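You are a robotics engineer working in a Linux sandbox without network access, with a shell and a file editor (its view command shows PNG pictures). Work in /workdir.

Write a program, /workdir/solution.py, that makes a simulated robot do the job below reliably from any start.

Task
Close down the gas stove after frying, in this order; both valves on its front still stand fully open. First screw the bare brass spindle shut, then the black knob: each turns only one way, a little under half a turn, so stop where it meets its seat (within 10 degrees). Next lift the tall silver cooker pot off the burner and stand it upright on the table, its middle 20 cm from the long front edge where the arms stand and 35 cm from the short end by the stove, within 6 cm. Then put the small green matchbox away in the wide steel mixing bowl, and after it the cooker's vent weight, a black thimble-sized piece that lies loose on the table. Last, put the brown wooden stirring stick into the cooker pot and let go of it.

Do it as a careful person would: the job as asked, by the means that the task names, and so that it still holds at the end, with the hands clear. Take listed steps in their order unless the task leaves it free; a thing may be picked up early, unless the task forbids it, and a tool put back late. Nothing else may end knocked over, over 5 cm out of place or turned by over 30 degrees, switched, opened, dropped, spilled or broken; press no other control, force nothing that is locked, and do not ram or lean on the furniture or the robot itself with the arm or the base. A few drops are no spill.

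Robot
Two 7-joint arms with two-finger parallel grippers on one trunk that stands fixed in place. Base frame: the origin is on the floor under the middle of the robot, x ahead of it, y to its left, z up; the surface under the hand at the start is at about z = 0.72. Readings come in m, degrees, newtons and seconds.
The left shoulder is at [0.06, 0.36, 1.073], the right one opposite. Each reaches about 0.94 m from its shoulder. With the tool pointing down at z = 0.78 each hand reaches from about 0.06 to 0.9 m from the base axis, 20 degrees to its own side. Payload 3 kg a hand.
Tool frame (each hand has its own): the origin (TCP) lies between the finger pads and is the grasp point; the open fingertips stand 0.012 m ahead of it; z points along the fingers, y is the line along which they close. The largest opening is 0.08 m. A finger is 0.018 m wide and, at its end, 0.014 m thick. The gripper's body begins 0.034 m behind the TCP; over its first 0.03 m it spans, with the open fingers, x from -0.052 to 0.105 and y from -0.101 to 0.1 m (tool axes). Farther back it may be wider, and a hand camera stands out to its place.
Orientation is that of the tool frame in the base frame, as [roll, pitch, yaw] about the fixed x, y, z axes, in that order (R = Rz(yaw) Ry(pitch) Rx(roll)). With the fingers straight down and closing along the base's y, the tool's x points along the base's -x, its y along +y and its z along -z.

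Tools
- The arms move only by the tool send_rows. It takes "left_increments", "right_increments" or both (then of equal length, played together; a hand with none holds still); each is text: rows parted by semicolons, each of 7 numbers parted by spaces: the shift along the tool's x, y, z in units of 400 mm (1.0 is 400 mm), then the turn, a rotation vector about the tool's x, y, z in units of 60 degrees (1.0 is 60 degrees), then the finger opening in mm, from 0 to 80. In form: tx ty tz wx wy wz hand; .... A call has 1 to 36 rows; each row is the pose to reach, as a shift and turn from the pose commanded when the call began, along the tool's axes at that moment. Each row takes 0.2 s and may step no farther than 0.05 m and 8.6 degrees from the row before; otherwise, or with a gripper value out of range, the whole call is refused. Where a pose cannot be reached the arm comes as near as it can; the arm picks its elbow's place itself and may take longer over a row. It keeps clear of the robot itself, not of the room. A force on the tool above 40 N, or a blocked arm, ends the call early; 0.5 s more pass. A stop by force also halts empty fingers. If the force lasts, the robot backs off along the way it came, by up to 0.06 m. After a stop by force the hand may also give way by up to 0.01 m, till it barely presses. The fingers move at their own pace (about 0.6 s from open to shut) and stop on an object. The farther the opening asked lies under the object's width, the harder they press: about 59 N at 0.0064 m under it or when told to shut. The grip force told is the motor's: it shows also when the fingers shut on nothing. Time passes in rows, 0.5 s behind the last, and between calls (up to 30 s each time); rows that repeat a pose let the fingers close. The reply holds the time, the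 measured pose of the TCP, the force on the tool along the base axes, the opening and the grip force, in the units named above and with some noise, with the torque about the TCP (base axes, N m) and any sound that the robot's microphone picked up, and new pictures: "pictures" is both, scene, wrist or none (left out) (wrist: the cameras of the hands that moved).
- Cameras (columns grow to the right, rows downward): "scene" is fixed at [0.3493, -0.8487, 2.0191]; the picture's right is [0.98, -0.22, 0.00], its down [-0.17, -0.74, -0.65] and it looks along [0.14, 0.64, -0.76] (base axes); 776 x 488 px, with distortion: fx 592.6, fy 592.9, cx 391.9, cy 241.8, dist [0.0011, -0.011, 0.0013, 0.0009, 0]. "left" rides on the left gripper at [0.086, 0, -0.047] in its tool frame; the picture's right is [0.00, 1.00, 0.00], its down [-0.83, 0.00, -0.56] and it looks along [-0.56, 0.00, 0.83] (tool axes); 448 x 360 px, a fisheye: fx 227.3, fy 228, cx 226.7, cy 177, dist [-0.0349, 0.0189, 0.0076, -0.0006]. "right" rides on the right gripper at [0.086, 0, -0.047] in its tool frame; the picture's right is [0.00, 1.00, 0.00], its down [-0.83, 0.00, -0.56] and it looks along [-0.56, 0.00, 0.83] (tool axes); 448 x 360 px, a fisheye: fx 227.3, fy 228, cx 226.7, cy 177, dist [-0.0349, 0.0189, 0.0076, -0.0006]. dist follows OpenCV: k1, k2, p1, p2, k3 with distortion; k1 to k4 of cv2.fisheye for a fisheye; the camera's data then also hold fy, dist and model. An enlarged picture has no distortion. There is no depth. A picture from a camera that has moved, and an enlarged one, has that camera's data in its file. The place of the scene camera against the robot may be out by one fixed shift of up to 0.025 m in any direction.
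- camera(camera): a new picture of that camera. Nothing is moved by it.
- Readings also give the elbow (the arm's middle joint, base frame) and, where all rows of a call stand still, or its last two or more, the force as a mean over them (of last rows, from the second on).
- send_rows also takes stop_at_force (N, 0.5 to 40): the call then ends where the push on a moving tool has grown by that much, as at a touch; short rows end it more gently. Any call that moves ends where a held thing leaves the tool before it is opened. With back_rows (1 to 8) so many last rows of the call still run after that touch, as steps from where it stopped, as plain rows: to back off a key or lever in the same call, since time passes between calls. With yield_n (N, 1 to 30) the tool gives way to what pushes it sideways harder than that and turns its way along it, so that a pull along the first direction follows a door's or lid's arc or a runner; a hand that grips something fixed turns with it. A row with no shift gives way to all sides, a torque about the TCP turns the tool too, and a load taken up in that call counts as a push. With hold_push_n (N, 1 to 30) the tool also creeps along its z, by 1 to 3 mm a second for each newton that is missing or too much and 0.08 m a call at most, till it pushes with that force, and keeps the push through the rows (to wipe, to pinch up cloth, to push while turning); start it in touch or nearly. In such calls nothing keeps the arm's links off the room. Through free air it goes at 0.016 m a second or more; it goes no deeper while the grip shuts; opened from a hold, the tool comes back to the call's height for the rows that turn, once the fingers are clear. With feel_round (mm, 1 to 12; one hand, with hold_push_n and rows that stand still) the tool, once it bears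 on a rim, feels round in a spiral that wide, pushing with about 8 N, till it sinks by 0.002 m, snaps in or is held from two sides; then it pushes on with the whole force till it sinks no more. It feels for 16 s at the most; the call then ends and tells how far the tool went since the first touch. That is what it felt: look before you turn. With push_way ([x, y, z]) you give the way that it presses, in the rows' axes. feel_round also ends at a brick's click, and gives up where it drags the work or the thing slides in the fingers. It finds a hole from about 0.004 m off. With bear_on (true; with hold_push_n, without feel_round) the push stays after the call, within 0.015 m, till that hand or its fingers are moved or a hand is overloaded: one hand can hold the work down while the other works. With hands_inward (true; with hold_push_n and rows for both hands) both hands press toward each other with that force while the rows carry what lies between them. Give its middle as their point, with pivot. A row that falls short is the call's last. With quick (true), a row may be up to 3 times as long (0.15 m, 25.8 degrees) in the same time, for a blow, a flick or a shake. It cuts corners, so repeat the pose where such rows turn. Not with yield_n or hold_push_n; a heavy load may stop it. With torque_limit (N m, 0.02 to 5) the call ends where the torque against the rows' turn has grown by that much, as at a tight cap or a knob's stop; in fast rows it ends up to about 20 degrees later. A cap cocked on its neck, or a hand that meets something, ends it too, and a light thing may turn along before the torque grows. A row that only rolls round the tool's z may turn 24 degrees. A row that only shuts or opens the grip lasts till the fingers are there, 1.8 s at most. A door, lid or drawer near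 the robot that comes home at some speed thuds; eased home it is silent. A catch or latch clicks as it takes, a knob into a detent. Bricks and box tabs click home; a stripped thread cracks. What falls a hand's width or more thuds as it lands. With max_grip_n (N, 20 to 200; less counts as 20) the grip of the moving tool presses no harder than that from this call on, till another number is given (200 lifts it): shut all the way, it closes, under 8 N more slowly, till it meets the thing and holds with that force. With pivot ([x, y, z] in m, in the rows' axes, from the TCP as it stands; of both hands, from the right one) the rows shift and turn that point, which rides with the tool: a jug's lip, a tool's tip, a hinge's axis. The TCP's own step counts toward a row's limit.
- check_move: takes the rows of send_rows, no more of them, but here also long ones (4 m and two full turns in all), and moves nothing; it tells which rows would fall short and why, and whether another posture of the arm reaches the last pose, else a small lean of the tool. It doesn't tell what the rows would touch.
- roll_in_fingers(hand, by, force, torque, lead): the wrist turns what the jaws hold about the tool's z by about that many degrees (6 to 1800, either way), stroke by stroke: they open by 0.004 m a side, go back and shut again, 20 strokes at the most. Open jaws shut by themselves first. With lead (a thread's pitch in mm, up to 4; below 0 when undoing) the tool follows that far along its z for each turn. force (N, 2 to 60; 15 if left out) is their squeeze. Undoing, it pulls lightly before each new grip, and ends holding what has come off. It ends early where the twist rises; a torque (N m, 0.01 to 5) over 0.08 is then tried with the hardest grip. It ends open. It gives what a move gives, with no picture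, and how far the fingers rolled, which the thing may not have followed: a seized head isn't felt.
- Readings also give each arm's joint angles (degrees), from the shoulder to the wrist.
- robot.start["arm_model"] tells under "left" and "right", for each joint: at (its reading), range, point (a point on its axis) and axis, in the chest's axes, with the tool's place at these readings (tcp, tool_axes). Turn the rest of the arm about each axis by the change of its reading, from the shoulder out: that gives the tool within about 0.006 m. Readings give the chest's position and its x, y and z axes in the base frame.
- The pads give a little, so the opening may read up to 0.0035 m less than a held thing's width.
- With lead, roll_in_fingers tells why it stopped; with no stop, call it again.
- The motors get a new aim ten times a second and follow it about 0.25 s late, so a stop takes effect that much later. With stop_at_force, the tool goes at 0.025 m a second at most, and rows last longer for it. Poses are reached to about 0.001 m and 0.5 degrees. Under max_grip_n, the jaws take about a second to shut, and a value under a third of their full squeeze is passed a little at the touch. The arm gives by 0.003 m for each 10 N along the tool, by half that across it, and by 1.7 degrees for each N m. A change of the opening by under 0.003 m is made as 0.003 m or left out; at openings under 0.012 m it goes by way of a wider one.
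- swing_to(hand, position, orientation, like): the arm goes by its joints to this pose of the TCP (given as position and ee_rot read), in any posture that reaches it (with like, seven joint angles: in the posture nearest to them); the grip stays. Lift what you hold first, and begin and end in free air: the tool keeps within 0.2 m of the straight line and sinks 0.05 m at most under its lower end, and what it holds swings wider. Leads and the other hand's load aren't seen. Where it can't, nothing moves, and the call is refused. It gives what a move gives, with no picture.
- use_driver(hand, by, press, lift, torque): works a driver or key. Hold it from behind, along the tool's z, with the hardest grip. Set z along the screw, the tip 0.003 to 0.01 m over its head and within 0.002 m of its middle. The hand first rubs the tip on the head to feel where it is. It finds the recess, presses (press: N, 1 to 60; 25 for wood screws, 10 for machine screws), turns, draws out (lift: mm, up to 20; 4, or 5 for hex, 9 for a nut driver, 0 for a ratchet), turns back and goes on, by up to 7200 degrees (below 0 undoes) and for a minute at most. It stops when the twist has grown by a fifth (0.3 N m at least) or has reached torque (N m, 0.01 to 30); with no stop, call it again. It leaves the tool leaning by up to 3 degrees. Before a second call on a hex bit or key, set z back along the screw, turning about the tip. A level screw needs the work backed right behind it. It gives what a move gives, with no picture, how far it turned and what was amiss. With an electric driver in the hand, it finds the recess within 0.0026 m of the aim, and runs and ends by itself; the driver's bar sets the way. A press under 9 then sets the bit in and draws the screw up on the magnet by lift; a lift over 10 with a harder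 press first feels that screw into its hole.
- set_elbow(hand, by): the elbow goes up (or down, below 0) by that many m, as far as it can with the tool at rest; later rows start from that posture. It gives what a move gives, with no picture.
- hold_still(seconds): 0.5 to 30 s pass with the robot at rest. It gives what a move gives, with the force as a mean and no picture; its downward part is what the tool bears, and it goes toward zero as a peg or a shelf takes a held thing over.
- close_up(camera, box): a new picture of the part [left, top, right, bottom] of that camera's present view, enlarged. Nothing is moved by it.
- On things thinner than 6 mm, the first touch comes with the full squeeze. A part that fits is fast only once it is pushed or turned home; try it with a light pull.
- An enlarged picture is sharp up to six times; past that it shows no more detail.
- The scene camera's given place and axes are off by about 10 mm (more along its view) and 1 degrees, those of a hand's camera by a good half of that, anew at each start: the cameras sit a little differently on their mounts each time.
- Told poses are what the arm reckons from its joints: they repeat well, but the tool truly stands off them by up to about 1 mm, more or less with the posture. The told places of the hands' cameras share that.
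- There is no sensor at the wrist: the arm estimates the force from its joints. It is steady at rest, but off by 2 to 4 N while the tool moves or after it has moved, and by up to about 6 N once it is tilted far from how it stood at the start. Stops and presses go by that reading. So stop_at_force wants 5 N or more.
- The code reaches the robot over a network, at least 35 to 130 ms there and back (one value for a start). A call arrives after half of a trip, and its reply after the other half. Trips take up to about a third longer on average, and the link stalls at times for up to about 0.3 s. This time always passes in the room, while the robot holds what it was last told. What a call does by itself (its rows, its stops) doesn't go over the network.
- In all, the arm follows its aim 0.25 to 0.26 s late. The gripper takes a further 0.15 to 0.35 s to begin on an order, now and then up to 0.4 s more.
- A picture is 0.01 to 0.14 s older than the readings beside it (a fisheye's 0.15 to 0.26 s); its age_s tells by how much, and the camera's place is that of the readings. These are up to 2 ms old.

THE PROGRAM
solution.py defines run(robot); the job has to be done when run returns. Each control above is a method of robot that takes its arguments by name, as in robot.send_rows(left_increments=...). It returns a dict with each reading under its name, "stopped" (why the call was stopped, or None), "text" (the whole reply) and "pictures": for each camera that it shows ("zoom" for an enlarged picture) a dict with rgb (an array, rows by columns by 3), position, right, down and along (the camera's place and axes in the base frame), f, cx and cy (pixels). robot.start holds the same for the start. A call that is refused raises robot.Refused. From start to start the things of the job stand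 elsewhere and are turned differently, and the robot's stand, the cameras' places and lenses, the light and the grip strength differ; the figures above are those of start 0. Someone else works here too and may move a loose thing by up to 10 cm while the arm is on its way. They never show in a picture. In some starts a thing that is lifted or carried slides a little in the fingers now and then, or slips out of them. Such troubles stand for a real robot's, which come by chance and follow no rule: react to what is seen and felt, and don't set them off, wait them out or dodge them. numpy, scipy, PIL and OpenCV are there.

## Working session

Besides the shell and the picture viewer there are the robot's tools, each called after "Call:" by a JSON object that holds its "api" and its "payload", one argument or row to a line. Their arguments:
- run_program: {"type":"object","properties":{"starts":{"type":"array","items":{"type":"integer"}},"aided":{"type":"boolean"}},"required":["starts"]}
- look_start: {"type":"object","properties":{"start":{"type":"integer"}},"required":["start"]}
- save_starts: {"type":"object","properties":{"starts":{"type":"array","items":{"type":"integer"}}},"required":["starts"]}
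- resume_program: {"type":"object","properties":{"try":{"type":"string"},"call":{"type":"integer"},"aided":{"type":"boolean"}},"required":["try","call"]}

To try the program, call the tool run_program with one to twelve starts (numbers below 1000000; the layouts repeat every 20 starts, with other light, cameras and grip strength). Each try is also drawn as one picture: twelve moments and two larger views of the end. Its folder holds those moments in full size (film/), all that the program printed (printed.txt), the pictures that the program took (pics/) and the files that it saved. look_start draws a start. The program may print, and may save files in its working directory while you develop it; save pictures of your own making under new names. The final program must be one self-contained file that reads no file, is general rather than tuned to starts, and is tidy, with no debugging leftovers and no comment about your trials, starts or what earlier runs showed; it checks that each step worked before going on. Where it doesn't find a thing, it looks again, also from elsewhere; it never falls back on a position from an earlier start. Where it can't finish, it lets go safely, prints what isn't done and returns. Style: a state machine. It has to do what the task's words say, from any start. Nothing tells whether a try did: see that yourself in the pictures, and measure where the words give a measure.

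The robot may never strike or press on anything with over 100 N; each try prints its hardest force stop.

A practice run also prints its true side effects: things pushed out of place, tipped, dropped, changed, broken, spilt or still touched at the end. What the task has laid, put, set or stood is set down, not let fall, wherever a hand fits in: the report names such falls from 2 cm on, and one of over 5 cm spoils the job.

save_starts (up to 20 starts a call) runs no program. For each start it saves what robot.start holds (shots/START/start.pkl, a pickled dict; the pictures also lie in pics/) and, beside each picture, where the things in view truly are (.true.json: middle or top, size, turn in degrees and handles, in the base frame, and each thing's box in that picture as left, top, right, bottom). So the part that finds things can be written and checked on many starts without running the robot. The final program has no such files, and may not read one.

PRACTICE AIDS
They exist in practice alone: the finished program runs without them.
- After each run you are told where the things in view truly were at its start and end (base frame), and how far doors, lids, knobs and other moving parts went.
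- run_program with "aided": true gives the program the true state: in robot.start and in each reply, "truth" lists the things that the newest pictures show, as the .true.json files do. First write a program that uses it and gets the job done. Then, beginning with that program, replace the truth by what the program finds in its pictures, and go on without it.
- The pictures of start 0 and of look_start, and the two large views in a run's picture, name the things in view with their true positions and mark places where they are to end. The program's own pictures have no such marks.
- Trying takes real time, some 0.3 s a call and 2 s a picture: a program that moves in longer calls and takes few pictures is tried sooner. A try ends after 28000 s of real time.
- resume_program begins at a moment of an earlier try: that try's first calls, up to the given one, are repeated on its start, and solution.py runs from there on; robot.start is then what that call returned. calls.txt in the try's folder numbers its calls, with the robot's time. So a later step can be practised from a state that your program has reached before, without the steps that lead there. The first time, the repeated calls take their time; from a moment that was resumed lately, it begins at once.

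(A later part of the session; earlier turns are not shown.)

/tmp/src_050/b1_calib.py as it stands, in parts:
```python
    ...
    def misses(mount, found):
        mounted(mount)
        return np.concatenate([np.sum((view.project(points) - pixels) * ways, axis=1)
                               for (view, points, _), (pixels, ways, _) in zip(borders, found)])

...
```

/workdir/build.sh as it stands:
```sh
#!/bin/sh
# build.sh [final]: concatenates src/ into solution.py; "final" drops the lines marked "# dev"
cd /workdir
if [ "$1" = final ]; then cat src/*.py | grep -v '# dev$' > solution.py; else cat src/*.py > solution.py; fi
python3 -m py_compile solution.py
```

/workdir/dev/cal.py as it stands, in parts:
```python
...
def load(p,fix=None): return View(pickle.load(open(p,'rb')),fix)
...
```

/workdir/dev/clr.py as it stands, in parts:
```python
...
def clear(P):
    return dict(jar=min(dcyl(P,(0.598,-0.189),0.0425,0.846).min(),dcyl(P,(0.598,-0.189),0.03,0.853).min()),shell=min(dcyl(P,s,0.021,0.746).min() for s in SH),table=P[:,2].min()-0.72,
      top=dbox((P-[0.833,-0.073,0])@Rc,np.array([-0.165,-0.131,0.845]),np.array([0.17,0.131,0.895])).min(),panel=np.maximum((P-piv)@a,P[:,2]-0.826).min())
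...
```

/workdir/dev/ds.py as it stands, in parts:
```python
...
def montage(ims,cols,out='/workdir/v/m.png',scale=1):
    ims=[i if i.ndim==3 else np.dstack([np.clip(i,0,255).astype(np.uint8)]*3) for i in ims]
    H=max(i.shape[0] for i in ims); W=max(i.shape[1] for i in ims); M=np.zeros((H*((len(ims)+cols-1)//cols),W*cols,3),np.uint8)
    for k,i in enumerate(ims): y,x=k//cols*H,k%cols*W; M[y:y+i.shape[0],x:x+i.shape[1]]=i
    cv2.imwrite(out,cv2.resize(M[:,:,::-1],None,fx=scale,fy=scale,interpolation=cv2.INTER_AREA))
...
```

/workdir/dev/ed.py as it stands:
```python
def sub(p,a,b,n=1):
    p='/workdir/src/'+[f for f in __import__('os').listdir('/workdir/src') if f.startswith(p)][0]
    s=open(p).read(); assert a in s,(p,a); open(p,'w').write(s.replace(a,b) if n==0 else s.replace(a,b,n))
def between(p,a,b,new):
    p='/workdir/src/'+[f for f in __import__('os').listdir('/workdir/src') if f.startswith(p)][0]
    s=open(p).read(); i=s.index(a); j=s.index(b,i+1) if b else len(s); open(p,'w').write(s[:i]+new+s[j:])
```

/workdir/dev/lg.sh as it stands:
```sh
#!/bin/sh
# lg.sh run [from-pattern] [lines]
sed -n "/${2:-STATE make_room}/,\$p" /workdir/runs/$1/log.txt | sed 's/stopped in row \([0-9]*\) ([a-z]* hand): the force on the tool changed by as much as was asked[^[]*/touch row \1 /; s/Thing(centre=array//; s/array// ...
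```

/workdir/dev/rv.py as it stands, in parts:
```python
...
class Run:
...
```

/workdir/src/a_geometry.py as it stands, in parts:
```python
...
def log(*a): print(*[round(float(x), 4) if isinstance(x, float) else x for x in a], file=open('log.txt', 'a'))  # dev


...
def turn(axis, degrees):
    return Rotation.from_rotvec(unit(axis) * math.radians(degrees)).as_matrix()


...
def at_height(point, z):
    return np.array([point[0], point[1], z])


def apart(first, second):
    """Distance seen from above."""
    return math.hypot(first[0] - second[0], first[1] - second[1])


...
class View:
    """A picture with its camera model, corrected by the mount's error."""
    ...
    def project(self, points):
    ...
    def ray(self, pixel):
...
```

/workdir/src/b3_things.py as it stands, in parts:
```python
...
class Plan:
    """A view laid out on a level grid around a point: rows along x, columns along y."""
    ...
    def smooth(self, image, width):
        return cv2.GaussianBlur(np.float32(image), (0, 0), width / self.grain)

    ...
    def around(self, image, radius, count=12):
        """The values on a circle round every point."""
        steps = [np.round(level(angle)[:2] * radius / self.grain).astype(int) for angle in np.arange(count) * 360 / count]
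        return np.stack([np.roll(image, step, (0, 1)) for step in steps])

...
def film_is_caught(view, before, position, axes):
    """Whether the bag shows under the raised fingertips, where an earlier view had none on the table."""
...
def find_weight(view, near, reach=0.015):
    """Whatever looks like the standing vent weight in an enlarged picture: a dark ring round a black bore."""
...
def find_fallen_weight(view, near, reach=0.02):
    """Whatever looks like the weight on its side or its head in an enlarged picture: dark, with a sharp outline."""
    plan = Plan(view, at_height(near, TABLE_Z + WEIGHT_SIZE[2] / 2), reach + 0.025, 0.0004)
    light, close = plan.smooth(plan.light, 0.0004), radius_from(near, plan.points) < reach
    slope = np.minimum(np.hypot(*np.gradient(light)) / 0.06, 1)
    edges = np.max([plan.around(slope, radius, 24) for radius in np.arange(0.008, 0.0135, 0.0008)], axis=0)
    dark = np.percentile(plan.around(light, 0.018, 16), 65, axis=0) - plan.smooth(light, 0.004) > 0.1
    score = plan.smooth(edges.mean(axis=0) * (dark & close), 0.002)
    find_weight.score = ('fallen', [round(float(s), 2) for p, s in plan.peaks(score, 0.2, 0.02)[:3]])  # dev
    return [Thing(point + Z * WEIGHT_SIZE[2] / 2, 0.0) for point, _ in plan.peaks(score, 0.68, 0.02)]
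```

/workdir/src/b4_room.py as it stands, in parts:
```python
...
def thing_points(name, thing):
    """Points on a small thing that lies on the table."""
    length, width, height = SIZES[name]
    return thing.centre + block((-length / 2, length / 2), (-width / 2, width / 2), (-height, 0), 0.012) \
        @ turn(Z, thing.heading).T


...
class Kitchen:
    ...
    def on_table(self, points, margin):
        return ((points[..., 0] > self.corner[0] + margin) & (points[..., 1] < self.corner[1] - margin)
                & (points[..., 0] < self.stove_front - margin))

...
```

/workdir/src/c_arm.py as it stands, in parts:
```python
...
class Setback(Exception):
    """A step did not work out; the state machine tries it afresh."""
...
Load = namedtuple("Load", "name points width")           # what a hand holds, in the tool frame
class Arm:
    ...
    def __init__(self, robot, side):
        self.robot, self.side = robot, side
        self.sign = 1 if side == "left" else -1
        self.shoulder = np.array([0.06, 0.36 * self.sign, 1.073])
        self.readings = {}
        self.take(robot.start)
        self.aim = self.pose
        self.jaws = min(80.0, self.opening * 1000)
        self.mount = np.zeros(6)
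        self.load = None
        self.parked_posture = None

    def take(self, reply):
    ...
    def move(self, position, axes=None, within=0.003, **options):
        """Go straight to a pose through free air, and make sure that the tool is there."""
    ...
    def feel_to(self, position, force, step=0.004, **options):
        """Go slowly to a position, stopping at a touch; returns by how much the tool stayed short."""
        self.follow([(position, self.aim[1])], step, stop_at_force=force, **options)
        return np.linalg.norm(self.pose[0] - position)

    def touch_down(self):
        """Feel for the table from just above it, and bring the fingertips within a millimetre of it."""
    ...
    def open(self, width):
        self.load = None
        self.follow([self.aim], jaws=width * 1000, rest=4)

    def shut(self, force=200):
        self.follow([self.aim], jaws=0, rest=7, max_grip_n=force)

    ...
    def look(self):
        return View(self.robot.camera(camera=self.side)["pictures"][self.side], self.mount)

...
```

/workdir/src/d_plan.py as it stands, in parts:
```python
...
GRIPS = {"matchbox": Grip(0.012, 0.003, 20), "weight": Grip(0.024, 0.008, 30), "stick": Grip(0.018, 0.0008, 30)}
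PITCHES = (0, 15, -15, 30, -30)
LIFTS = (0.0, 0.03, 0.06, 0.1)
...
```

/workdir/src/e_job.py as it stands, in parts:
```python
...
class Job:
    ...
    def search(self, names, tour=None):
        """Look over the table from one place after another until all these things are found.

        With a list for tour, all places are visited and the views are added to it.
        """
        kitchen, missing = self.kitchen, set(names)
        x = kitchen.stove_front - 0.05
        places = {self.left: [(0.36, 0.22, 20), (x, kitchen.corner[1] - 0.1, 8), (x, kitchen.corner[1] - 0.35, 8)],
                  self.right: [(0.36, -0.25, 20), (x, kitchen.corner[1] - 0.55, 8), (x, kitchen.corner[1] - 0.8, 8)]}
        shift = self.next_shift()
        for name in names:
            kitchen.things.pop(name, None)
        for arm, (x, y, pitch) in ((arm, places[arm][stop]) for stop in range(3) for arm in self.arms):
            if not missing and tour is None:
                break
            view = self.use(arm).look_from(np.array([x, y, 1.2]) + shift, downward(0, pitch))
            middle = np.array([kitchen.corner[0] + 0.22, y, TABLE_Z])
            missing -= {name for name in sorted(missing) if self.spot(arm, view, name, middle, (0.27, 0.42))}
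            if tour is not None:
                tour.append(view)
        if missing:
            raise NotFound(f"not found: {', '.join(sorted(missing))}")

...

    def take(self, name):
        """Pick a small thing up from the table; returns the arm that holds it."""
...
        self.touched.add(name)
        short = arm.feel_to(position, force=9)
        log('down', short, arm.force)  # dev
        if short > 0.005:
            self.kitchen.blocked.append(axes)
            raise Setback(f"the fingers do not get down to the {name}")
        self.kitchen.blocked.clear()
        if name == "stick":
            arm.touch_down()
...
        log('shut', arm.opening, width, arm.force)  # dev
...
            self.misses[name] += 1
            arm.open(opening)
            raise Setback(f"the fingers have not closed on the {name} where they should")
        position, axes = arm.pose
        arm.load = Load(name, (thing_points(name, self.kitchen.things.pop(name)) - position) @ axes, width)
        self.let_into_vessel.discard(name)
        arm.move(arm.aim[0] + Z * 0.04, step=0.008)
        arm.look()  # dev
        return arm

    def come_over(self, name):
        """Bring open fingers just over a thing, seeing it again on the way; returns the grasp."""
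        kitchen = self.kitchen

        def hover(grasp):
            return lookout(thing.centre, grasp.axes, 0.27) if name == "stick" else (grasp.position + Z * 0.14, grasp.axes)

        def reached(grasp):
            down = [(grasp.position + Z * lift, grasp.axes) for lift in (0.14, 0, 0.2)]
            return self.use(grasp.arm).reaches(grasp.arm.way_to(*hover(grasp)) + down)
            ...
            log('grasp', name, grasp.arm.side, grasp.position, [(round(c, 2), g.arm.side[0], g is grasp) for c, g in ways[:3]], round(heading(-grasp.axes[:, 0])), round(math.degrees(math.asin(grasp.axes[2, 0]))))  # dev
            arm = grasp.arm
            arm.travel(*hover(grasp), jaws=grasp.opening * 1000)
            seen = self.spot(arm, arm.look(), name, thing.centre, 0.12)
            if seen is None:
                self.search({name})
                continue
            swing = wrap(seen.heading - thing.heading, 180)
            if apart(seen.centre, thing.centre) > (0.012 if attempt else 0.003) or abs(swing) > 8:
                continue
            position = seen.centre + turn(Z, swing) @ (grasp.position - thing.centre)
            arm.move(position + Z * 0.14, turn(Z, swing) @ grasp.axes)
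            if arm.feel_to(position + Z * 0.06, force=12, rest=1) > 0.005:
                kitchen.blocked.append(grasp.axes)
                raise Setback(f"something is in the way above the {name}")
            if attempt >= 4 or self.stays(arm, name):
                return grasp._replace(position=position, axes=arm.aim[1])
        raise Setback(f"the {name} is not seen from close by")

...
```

```bash
cd /workdir && python3 - <<'E'
exec(open('dev/ed.py').read())
sub('d_','PITCHES = (0, 15, -15, 30, -30)','PITCHES = (0, 14, -14, 21, -21, 30, -30)')
sub('c_','''        return View(self.robot.camera(camera=self.side)["pictures"][self.side], self.mount)''','''        self.last_view = View(self.robot.camera(camera=self.side)["pictures"][self.side], self.mount)
        return self.last_view''')
sub('c_','''        self.load = None
        self.parked''','''        self.load = None
        self.last_view = None
        self.parked''')
between('e_','    def take(self, name)','    def come_over','''    def take(self, name):
        """Pick a small thing up from the table; returns the arm that holds it."""
        kitchen = self.kitchen
        arm, position, axes, width, opening = self.come_over(name)
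        thing, before = kitchen.things[name], arm.last_view
        self.touched.add(name)
        short = arm.feel_to(position, force=9)
        log('down', short, arm.force)  # dev
        if short > 0.005:
            kitchen.blocked.append(axes)
            raise Setback(f"the fingers do not get down to the {name}")
        kitchen.blocked.clear()
        if name == "stick":
            arm.touch_down()
        arm.shut(GRIPS[name].force)
        log('shut', arm.opening, width, arm.force)  # dev
        if abs(arm.opening - width) > GRIPS[name].slack * (1 + self.misses[name] / 2):
            self.misses[name] += 1
            arm.open(opening)
            raise Setback(f"the fingers have not closed on the {name} where they should")
        position, axes = arm.pose
        arm.load = Load(name, (thing_points(name, kitchen.things.pop(name)) - position) @ axes, width)
        self.let_into_vessel.discard(name)
        arm.move(arm.aim[0] + Z * 0.04, step=0.008)
        if film_is_caught(arm.look(), before, *arm.pose):
            arm.feel_to(position + Z * 0.001, force=9)
            arm.open(opening)
            kitchen.things[name] = thing
            kitchen.blocked.append(axes)
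            raise Setback(f"the bag is caught together with the {name}")
        log('film', film_is_caught.score)  # dev
        return arm

''')
sub('e_','''            if apart(seen.centre, thing.centre) > (0.012 if attempt else 0.003) or abs(swing) > 8:
                continue
            position = seen.centre + turn(Z, swing) @ (grasp.position - thing.centre)''','''            if apart(seen.hold, thing.hold) > (0.012 if attempt > 1 else 0.003) or abs(swing) > 8:
                continue
            position = seen.centre + turn(Z, swing) @ (grasp.position - thing.centre)''')
E
grep -n "Thing(" src/*.py | cut -c1-150; dev/lg.sh 052_start11 "STATE weight" 200 | grep -v "^park\|spot .* bowl\|  cm " | cut -c1-140 | sed -n 7,22p
```

```text
src/b3_things.py:11:class Thing(namedtuple("Thing", "centre heading offset", defaults=[0.0])):
src/b3_things.py:109:    return [Thing(point, 0.0) for point, _ in plan.peaks(score, 0.3, 0.02)]
src/b3_things.py:124:    return Thing(at_height(middle, points[0, 2]), angle + 90 * (second > first)), max(first, second), min(first, second)
src/b3_things.py:177:            yield Thing(mean + way * halfway, heading(way if halfway < 0 else -way)), np.ptp(along)
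src/b3_things.py:208:    return [Thing(point, 0.0) for point, _ in plan.peaks(darkness, 0.6, 0.02)]
src/b3_things.py:219:    return [Thing(point, 0.0) for point, _ in plan.peaks(score, 0.55, 0.02)]
src/b3_things.py:231:    return [Thing(point + Z * WEIGHT_SIZE[2] / 2, 0.0) for point, _ in plan.peaks(score, 0.68, 0.02)]
src/e_job.py:130:            later = {**kitchen.things, "pot": Thing(spot, 0.0)}
src/e_job.py:261:            kitchen.box_in_bowl = Thing(found[0].centre - centre, found[0].heading)
shut 0.0184 0.019 [0.4 0.5 1.1]
SETBACK weight TEST DROP
STATE weight
lies_in weight []
lies_in weight []
spot left weight (([ 0.5936, -0.0664,  0.738 ]), 0) ('fallen', [0.73])
STATE weight
grasp weight left [ 0.5936 -0.0664  0.734 ] [(3.24, 'l', True), (3.26, 'l', False), (3.46, 'r', False)] -15 0
spot left weight None []
spot left weight (([ 0.5936, -0.069 ,  0.738 ]), 0) ('fallen', [0.75, 0.72])
grasp weight left [ 0.5936 -0.069   0.734 ] [(3.19, 'l', True), (3.38, 'l', False), (3.56, 'l', False)] -15 0
spot left weight None []
spot left weight (([ 0.6696, -0.0644,  0.738 ]), 0) [0.78]
spot left weight (([ 0.6154, -0.033 ,  0.738 ]), 0) ('fallen', [0.81])
SETBACK weight no hand gets at the weight
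STATE weight
```

```bash
cd /workdir && grep -h "^spot .* weight (" runs/049_*/log.txt runs/050_*/log.txt runs/052_*/log.txt | grep -v fallen | sed 's/.*) \[//; s/[],].*//' | sort -n | tr '\n' ' '; cat > dev/t_false.py <<'E'
exec(open('dev/rv.py').read())
ims=[]
for run in sorted(glob.glob('runs/052_*')):
    R=Run(run)
    for n in R.f:
        if 'zoom' in R.f[n] and n>12:
            v=R[n]; ray=v.ray(np.array(v.gray.shape[::-1])/2); p=v.position+ray*(.73-v.position[2])/ray[2]
            if p[0]<.55: continue
            for f in (find_weight,find_fallen_weight):
                r=f(v,p)
                if r:
                    q=v.project(r[0].centre).astype(int); im=v.rgb.copy(); cv2.circle(im,tuple(int(a) for a in q),40,(255,255,0),2)
                    print(run,n,f.__name__,r[0].centre,find_weight.score); ims.append(cv2.resize(im,(260,260)))
montage(ims[:10],5)
E
python3 dev/t_false.py
```

```text
0.56 0.57 0.57 0.59 0.59 0.6 0.6 0.61 0.62 0.63 0.64 0.64 0.64 0.68 0.71 0.73 0.73 0.74 0.74 0.74 0.75 0.76 0.76 0.78 0.78 0.79 0.82 0.87 0.92 0.94 0.99 1.04 1.1 1.12 1.13 1.13 1.14 1.14 1.14 1.15 1.15 1.15 1.15 1.17 1.18 1.18 1.19 1.19 1.19 1.2 1.2 1.21 1.21 1.21 1.22 1.22 1.23 1.23 1.24 1.25 1.25 1.26 1.26 1.27 1.27 1.28 1.32 1.32 1.34 1.34 1.34 1.34 1.35 1.35 1.35 1.35 1.35 1.36 1.36 1.37 1.37 1.38 1.39 1.39 1.39 1.39 1.4 1.4 1.41 1.42 1.42 1.42 1.44 1.45 1.45 1.46 1.46 1.48 1.48 1.49 1.49 1.5 1.5 1.5 1.5 1.51 1.52 1.55 1.55 1.57 1.61 1.62 1.64 1.66 1.68 1.69 1.7 1.71 1.72 1.73 1.74 1.82 1.84 1.87 1.88 1.95 runs/052_start101 28 find_fallen_weight [ 0.6214 -0.1607  0.738 ] ('fallen', [0.92, 0.61])
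runs/052_start101 33 find_fallen_weight [ 0.6185 -0.069   0.738 ] ('fallen', [0.81, 0.58])
runs/052_start101 39 find_fallen_weight [ 0.6132 -0.1045  0.738 ] ('fallen', [0.89])
runs/052_start101 65 find_fallen_weight [ 0.615  -0.1608  0.738 ] ('fallen', [0.76, 0.58])
runs/052_start101 68 find_fallen_weight [ 0.541  -0.1169  0.738 ] ('fallen', [0.88, 0.61, 0.55])
runs/052_start101 119 find_fallen_weight [ 0.6007 -0.1069  0.738 ] ('fallen', [0.82])
runs/052_start101 121 find_fallen_weight [ 0.5991 -0.1216  0.738 ] ('fallen', [0.76, 0.75, 0.63])
runs/052_start101 297 find_fallen_weight [ 0.5649 -0.0411  0.738 ] ('fallen', [0.8])
runs/052_start11 33 find_fallen_weight [ 0.5921 -0.1248  0.738 ] ('fallen', [0.91, 0.41])
runs/052_start11 60 find_fallen_weight [ 0.6494 -0.1432  0.738 ] ('fallen', [0.86, 0.82])
runs/052_start11 61 find_fallen_weight [0.6582 0.2285 0.738 ] ('fallen', [0.81, 0.79])
runs/052_start11 64 find_fallen_weight [0.6597 0.2625 0.738 ] ('fallen', [0.79])
runs/052_start11 109 find_fallen_weight [ 0.595  -0.1307  0.738 ] ('fallen', [0.85, 0.47])
runs/052_start11 110 find_fallen_weight [ 0.5939 -0.1251  0.738 ] ('fallen', [0.9])
runs/052_start11 270 find_fallen_weight [ 0.6183 -0.094   0.738 ] ('fallen', [0.91])
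runs/052_start11 275 find_fallen_weight [ 0.6396 -0.1393  0.738 ] ('fallen', [0.89])
runs/052_start11 276 find_fallen_weight [ 0.6583 -0.0625  0.738 ] ('fallen', [0.97])
runs/052_start11 277 find_fallen_weight [ 0.6392 -0.0856  0.738 ] ('fallen', [0.89])
runs/052_start11 278 find_fallen_weight [ 0.6059 -0.087   0.738 ] ('fallen', [0.77, 0.68])
runs/052_start11 280 find_fallen_weight [ 0.5927 -0.1193  0.738 ] ('fallen', [0.81, 0.75])
runs/052_start11 291 find_fallen_weight [ 0.6398 -0.1395  0.738 ] ('fallen', [0.9])
runs/052_start11 292 find_fallen_weight [ 0.6579 -0.0627  0.738 ] ('fallen', [0.97])
runs/052_start11 293 find_fallen_weight [ 0.6397 -0.0856  0.738 ] ('fallen', [0.9, 0.25])
runs/052_start11 295 find_fallen_weight [ 0.6453 -0.0416  0.738 ] ('fallen', [0.72, 0.56])
runs/052_start11 296 find_fallen_weight [ 0.6062 -0.0868  0.738 ] ('fallen', [0.78, 0.69])
runs/052_start11 297 find_fallen_weight [ 0.5642 -0.1717  0.738 ] ('fallen', [0.88])
runs/052_start11 300 find_fallen_weight [ 0.6478 -0.1426  0.738 ] ('fallen', [0.88, 0.84])
runs/052_start11 303 find_fallen_weight [ 0.6675 -0.0715  0.738 ] ('fallen', [0.92, 0.42])
runs/052_start11 312 find_fallen_weight [ 0.6401 -0.1389  0.738 ] ('fallen', [0.88])
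runs/052_start11 313 find_fallen_weight [ 0.6156 -0.1459  0.738 ] ('fallen', [0.87, 0.76])
runs/052_start11 314 find_fallen_weight [ 0.657  -0.0624  0.738 ] ('fallen', [0.97])
runs/052_start11 315 find_fallen_weight [ 0.6484 -0.1008  0.738 ] ('fallen', [0.84])
runs/052_start11 316 find_fallen_weight [ 0.5904 -0.1203  0.738 ] ('fallen', [0.82, 0.8, 0.21])
runs/052_start11 317 find_fallen_weight [ 0.6108 -0.0852  0.738 ] ('fallen', [0.8])
runs/052_start11 326 find_fallen_weight [ 0.6448 -0.1391  0.738 ] ('fallen', [0.87, 0.79])
runs/052_start11 327 find_fallen_weight [ 0.6598 -0.0642  0.738 ] ('fallen', [0.98])
runs/052_start11 328 find_fallen_weight [ 0.6381 -0.0911  0.738 ] ('fallen', [0.85])
runs/052_start11 329 find_fallen_weight [ 0.6132 -0.1494  0.738 ] ('fallen', [0.89, 0.7])
runs/052_start11 330 find_fallen_weight [ 0.5887 -0.1242  0.738 ] ('fallen', [0.88, 0.81])
runs/052_start11 331 find_fallen_weight [ 0.6034 -0.0904  0.738 ] ('fallen', [0.76, 0.71])
runs/052_start11 338 find_fallen_weight [ 0.6486 -0.1426  0.738 ] ('fallen', [0.85, 0.84])
runs/052_start11 344 find_fallen_weight [ 0.5918 -0.1261  0.738 ] ('fallen', [0.91, 0.4])
runs/052_start11 387 find_fallen_weight [ 0.6327 -0.0876  0.738 ] ('fallen', [0.86])
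runs/052_start11 388 find_fallen_weight [ 0.6543 -0.0575  0.738 ] ('fallen', [0.85])
runs/052_start11 389 find_fallen_weight [ 0.5747 -0.1146  0.738 ] ('fallen', [0.71])
runs/052_start11 397 find_fallen_weight [ 0.6048 -0.0874  0.738 ] ('fallen', [0.83])
runs/052_start11 402 find_fallen_weight [ 0.5916 -0.1134  0.738 ] ('fallen', [0.71, 0.66])
runs/052_start11 407 find_fallen_weight [ 0.6393 -0.1387  0.738 ] ('fallen', [0.88, 0.84])
runs/052_start11 408 find_fallen_weight [ 0.658 -0.062  0.738] ('fallen', [0.96])
runs/052_start11 409 find_fallen_weight [ 0.6188 -0.1434  0.738 ] ('fallen', [0.85])
runs/052_start11 410 find_fallen_weight [ 0.64   -0.0836  0.738 ] ('fallen', [0.91, 0.82])
runs/052_start11 411 find_fallen_weight [ 0.649  -0.0898  0.738 ] ('fallen', [0.85, 0.84])
runs/052_start11 412 find_fallen_weight [ 0.6679 -0.1582  0.738 ] ('fallen', [0.79, 0.33])
runs/052_start11 418 find_fallen_weight [ 0.6531 -0.1219  0.738 ] ('fallen', [0.85, 0.78])
runs/052_start11 420 find_fallen_weight [ 0.672  -0.1701  0.738 ] ('fallen', [0.75, 0.56])
runs/052_start11 424 find_fallen_weight [ 0.6527 -0.0852  0.738 ] ('fallen', [0.75, 0.64])
runs/052_start2 30 find_fallen_weight [ 0.6066 -0.069   0.738 ] ('fallen', [0.77])
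runs/052_start2 31 find_fallen_weight [ 0.6192 -0.019   0.738 ] ('fallen', [0.75, 0.49])
runs/052_start2 60 find_fallen_weight [ 0.606  -0.0694  0.738 ] ('fallen', [0.81, 0.81])
runs/052_start2 61 find_fallen_weight [ 0.6182 -0.018   0.738 ] ('fallen', [0.91, 0.45])
runs/052_start2 99 find_fallen_weight [0.5948 0.298  0.738 ] ('fallen', [0.8])
runs/052_start2 101 find_fallen_weight [0.5978 0.2566 0.738 ] ('fallen', [0.72])
runs/052_start2 140 find_fallen_weight [ 0.6061 -0.069   0.738 ] ('fallen', [0.77, 0.74])
runs/052_start2 141 find_fallen_weight [ 0.561  -0.1226  0.738 ] ('fallen', [0.73, 0.28])
runs/052_start2 144 find_fallen_weight [ 0.6193 -0.019   0.738 ] ('fallen', [0.77, 0.49])
runs/052_start2 150 find_fallen_weight [ 0.6174 -0.0588  0.738 ] ('fallen', [0.97])
runs/052_start2 304 find_fallen_weight [ 0.6055 -0.0688  0.738 ] ('fallen', [0.78, 0.76])
runs/052_start2 305 find_fallen_weight [ 0.6175 -0.0155  0.738 ] ('fallen', [0.9, 0.36])
runs/052_start2 319 find_fallen_weight [ 0.5685 -0.5172  0.738 ] ('fallen', [0.79])
runs/052_start2 325 find_fallen_weight [ 0.6008 -0.0904  0.738 ] ('fallen', [0.82, 0.76])
runs/052_start2 331 find_fallen_weight [ 0.5643 -0.0435  0.738 ] ('fallen', [0.85, 0.78])
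runs/052_start4 28 find_fallen_weight [0.5768 0.4335 0.738 ] ('fallen', [0.95])
runs/052_start4 33 find_fallen_weight [ 0.6153 -0.0945  0.738 ] ('fallen', [0.79, 0.76, 0.32])
runs/052_start4 60 find_fallen_weight [ 0.649  -0.1455  0.738 ] ('fallen', [0.85, 0.81])
runs/052_start4 67 find_fallen_weight [0.6637 0.2614 0.738 ] ('fallen', [0.71, 0.68])
runs/052_start4 68 find_fallen_weight [ 0.5936 -0.1309  0.738 ] ('fallen', [0.85, 0.77, 0.24])
runs/052_start4 193 find_fallen_weight [0.5833 0.432  0.738 ] ('fallen', [0.95])
runs/052_start4 194 find_fallen_weight [ 0.5963 -0.1192  0.738 ] ('fallen', [0.82, 0.8, 0.28])
runs/052_start4 240 find_fallen_weight [ 0.6153 -0.1541  0.738 ] ('fallen', [0.87])
```

View /workdir/v/m.png

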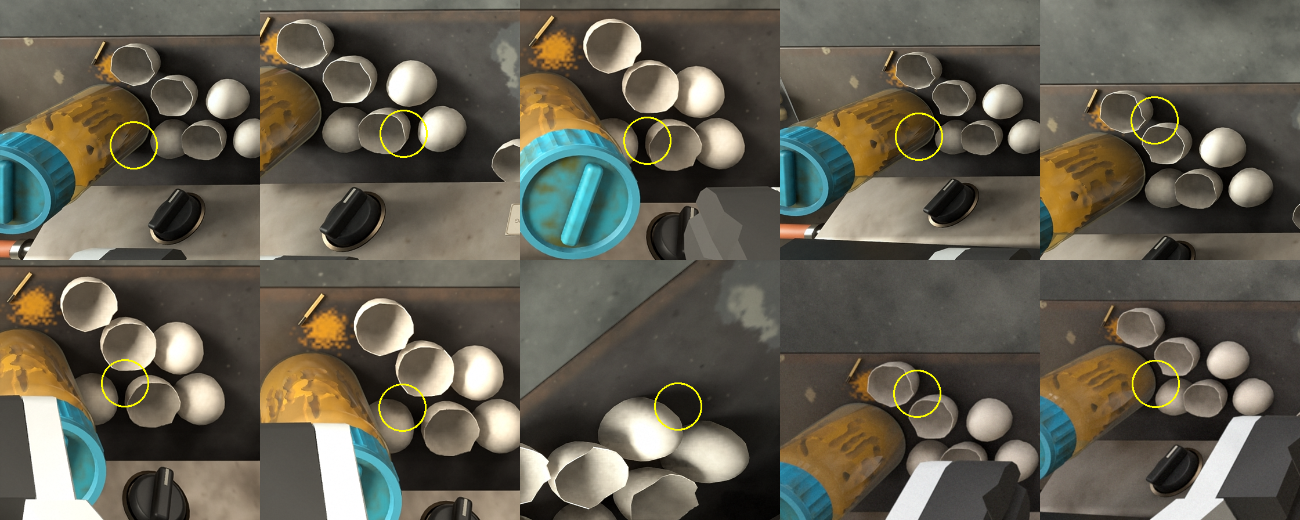

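```bash
cd /workdir && cat > dev/t_false.py <<'E'
exec(open('dev/rv.py').read())
def V(d): v=View.__new__(View); v.__dict__.update(d); return v
def feat(v,c):
    P=Plan(v,at_height(c,.729),.045,.0004); L=P.smooth(P.light,.0004); m=len(L)//2
    inner=P.smooth(L,.004)[m,m]; r=np.concatenate([P.around(L,q,24)[:,m,m] for q in (.015,.018,.021)])
    return np.round([np.percentile(r,50)-inner,np.percentile(r,90)-inner,np.percentile(r,90)-np.percentile(r,50),np.percentile(r,75)-np.percentile(r,35)],2)
pos=[];neg=[];bp=[];bn=[]
for s in (101,4,2):
    for name,t,vs in pickle.load(open(f'runs/051_start{s}/drops.pkl','rb')):
        if name=='weight':
            for k in (1,3):
                r=find_fallen_weight(V(vs[k]),np.array(t['centre']))
                if r: pos.append(feat(V(vs[k]),r[0].centre))
for run in sorted(glob.glob('runs/052_*')+glob.glob('runs/050_*')):
    R=Run(run); K=kitchen(run,False)
    for n in R.f:
        if 'zoom' in R.f[n] and n>12:
            v=R[n]; ray=v.ray(np.array(v.gray.shape[::-1])/2); p=v.position+ray*(.73-v.position[2])/ray[2]
            if not K.on_table(p,0) or p[0]>K.stove_front-.015: continue
            eggs=p[0]>K.corner[0]+.34 and p[1]>K.corner[1]-.65
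            r=find_fallen_weight(v,p)
            if r: (neg if eggs else pos).append(feat(v,r[0].centre))
            r=find_weight(v,p,.022)
            if r: (bn if eggs else bp).append([*feat(v,r[0].centre),find_weight.score[0]])
for name,a in (('pos',pos),('neg',neg),('bore pos',bp),('bore neg',bn)):
    print(name,len(a)); 
    if len(a): print(np.percentile(a,[0,5,50,95,100],axis=0).T.round(2))
E
python3 dev/t_false.py
```

```text
pos 144
[[0.01 0.15 0.9  1.45 1.59]
 [0.3  0.4  1.03 1.63 2.3 ]
 [0.03 0.06 0.11 0.61 1.43]
 [0.05 0.06 0.12 0.39 1.42]]
neg 123
[[0.05 0.21 0.83 1.44 1.76]
 [0.46 0.6  1.36 1.99 2.28]
 [0.13 0.2  0.53 0.8  1.36]
 [0.07 0.16 0.5  1.08 1.3 ]]
bore pos 75
[[0.54 0.58 0.94 1.44 1.56]
 [0.67 0.73 1.04 1.62 1.78]
 [0.02 0.05 0.09 0.22 0.78]
 [0.02 0.05 0.11 0.25 0.34]
 [0.57 0.68 1.35 1.78 1.95]]
bore neg 1
[[0.98 0.98 0.98 0.98 0.98]
 [1.52 1.52 1.52 1.52 1.52]
 [0.55 0.55 0.55 0.55 0.55]
 [0.21 0.21 0.21 0.21 0.21]
 [1.   1.   1.   1.   1.  ]]
```

```bash
cd /workdir && python3 - <<'E'
exec(open('dev/ed.py').read())
sub('b3','''    dark = np.percentile(plan.around(light, 0.018, 16), 65, axis=0) - plan.smooth(light, 0.004) > 0.1
    score = plan.smooth(edges.mean(axis=0) * (dark & close), 0.002)''','''    table, brightest = np.percentile(plan.around(light, 0.018, 24), (60, 92), axis=0)
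    alone = (table - plan.smooth(light, 0.004) > 0.1) & (brightest - table < 0.3)
    score = plan.smooth(edges.mean(axis=0) * (alone & close), 0.002)''')
sub('e_','''        for arm, (x, y, pitch) in ((arm, places[arm][stop]) for stop in range(3) for arm in self.arms):''','''        arms = sorted(self.arms, key=lambda arm: abs(arm.aim[0][1]))
        for arm, (x, y, pitch) in ((arm, places[arm][stop]) for stop in range(3) for arm in arms):''')
E
./build.sh; python3 - <<'E'
exec(open('/workdir/dev/rv.py').read())
def V(d): v=View.__new__(View); v.__dict__.update(d); return v
o=[]
for s in (101,4,2):
    for name,t,vs in pickle.load(open(f'/workdir/runs/051_start{s}/drops.pkl','rb')):
        if name=='weight':
            for k in (1,3):
                c=np.array(t['centre']); r=find_fallen_weight(V(vs[k]),c); o.append(round(apart(r[0].centre,c)*1000) if r else None)
print(o)
E
```

```text
[3, 1, 2, 1, 4, 4, 3, 5, 7, 8, 1, 7, 4, 8, 2, 8, 3, 9, None, 5, 7, 4, 7, 4, 4, 5, 2, 5]
```

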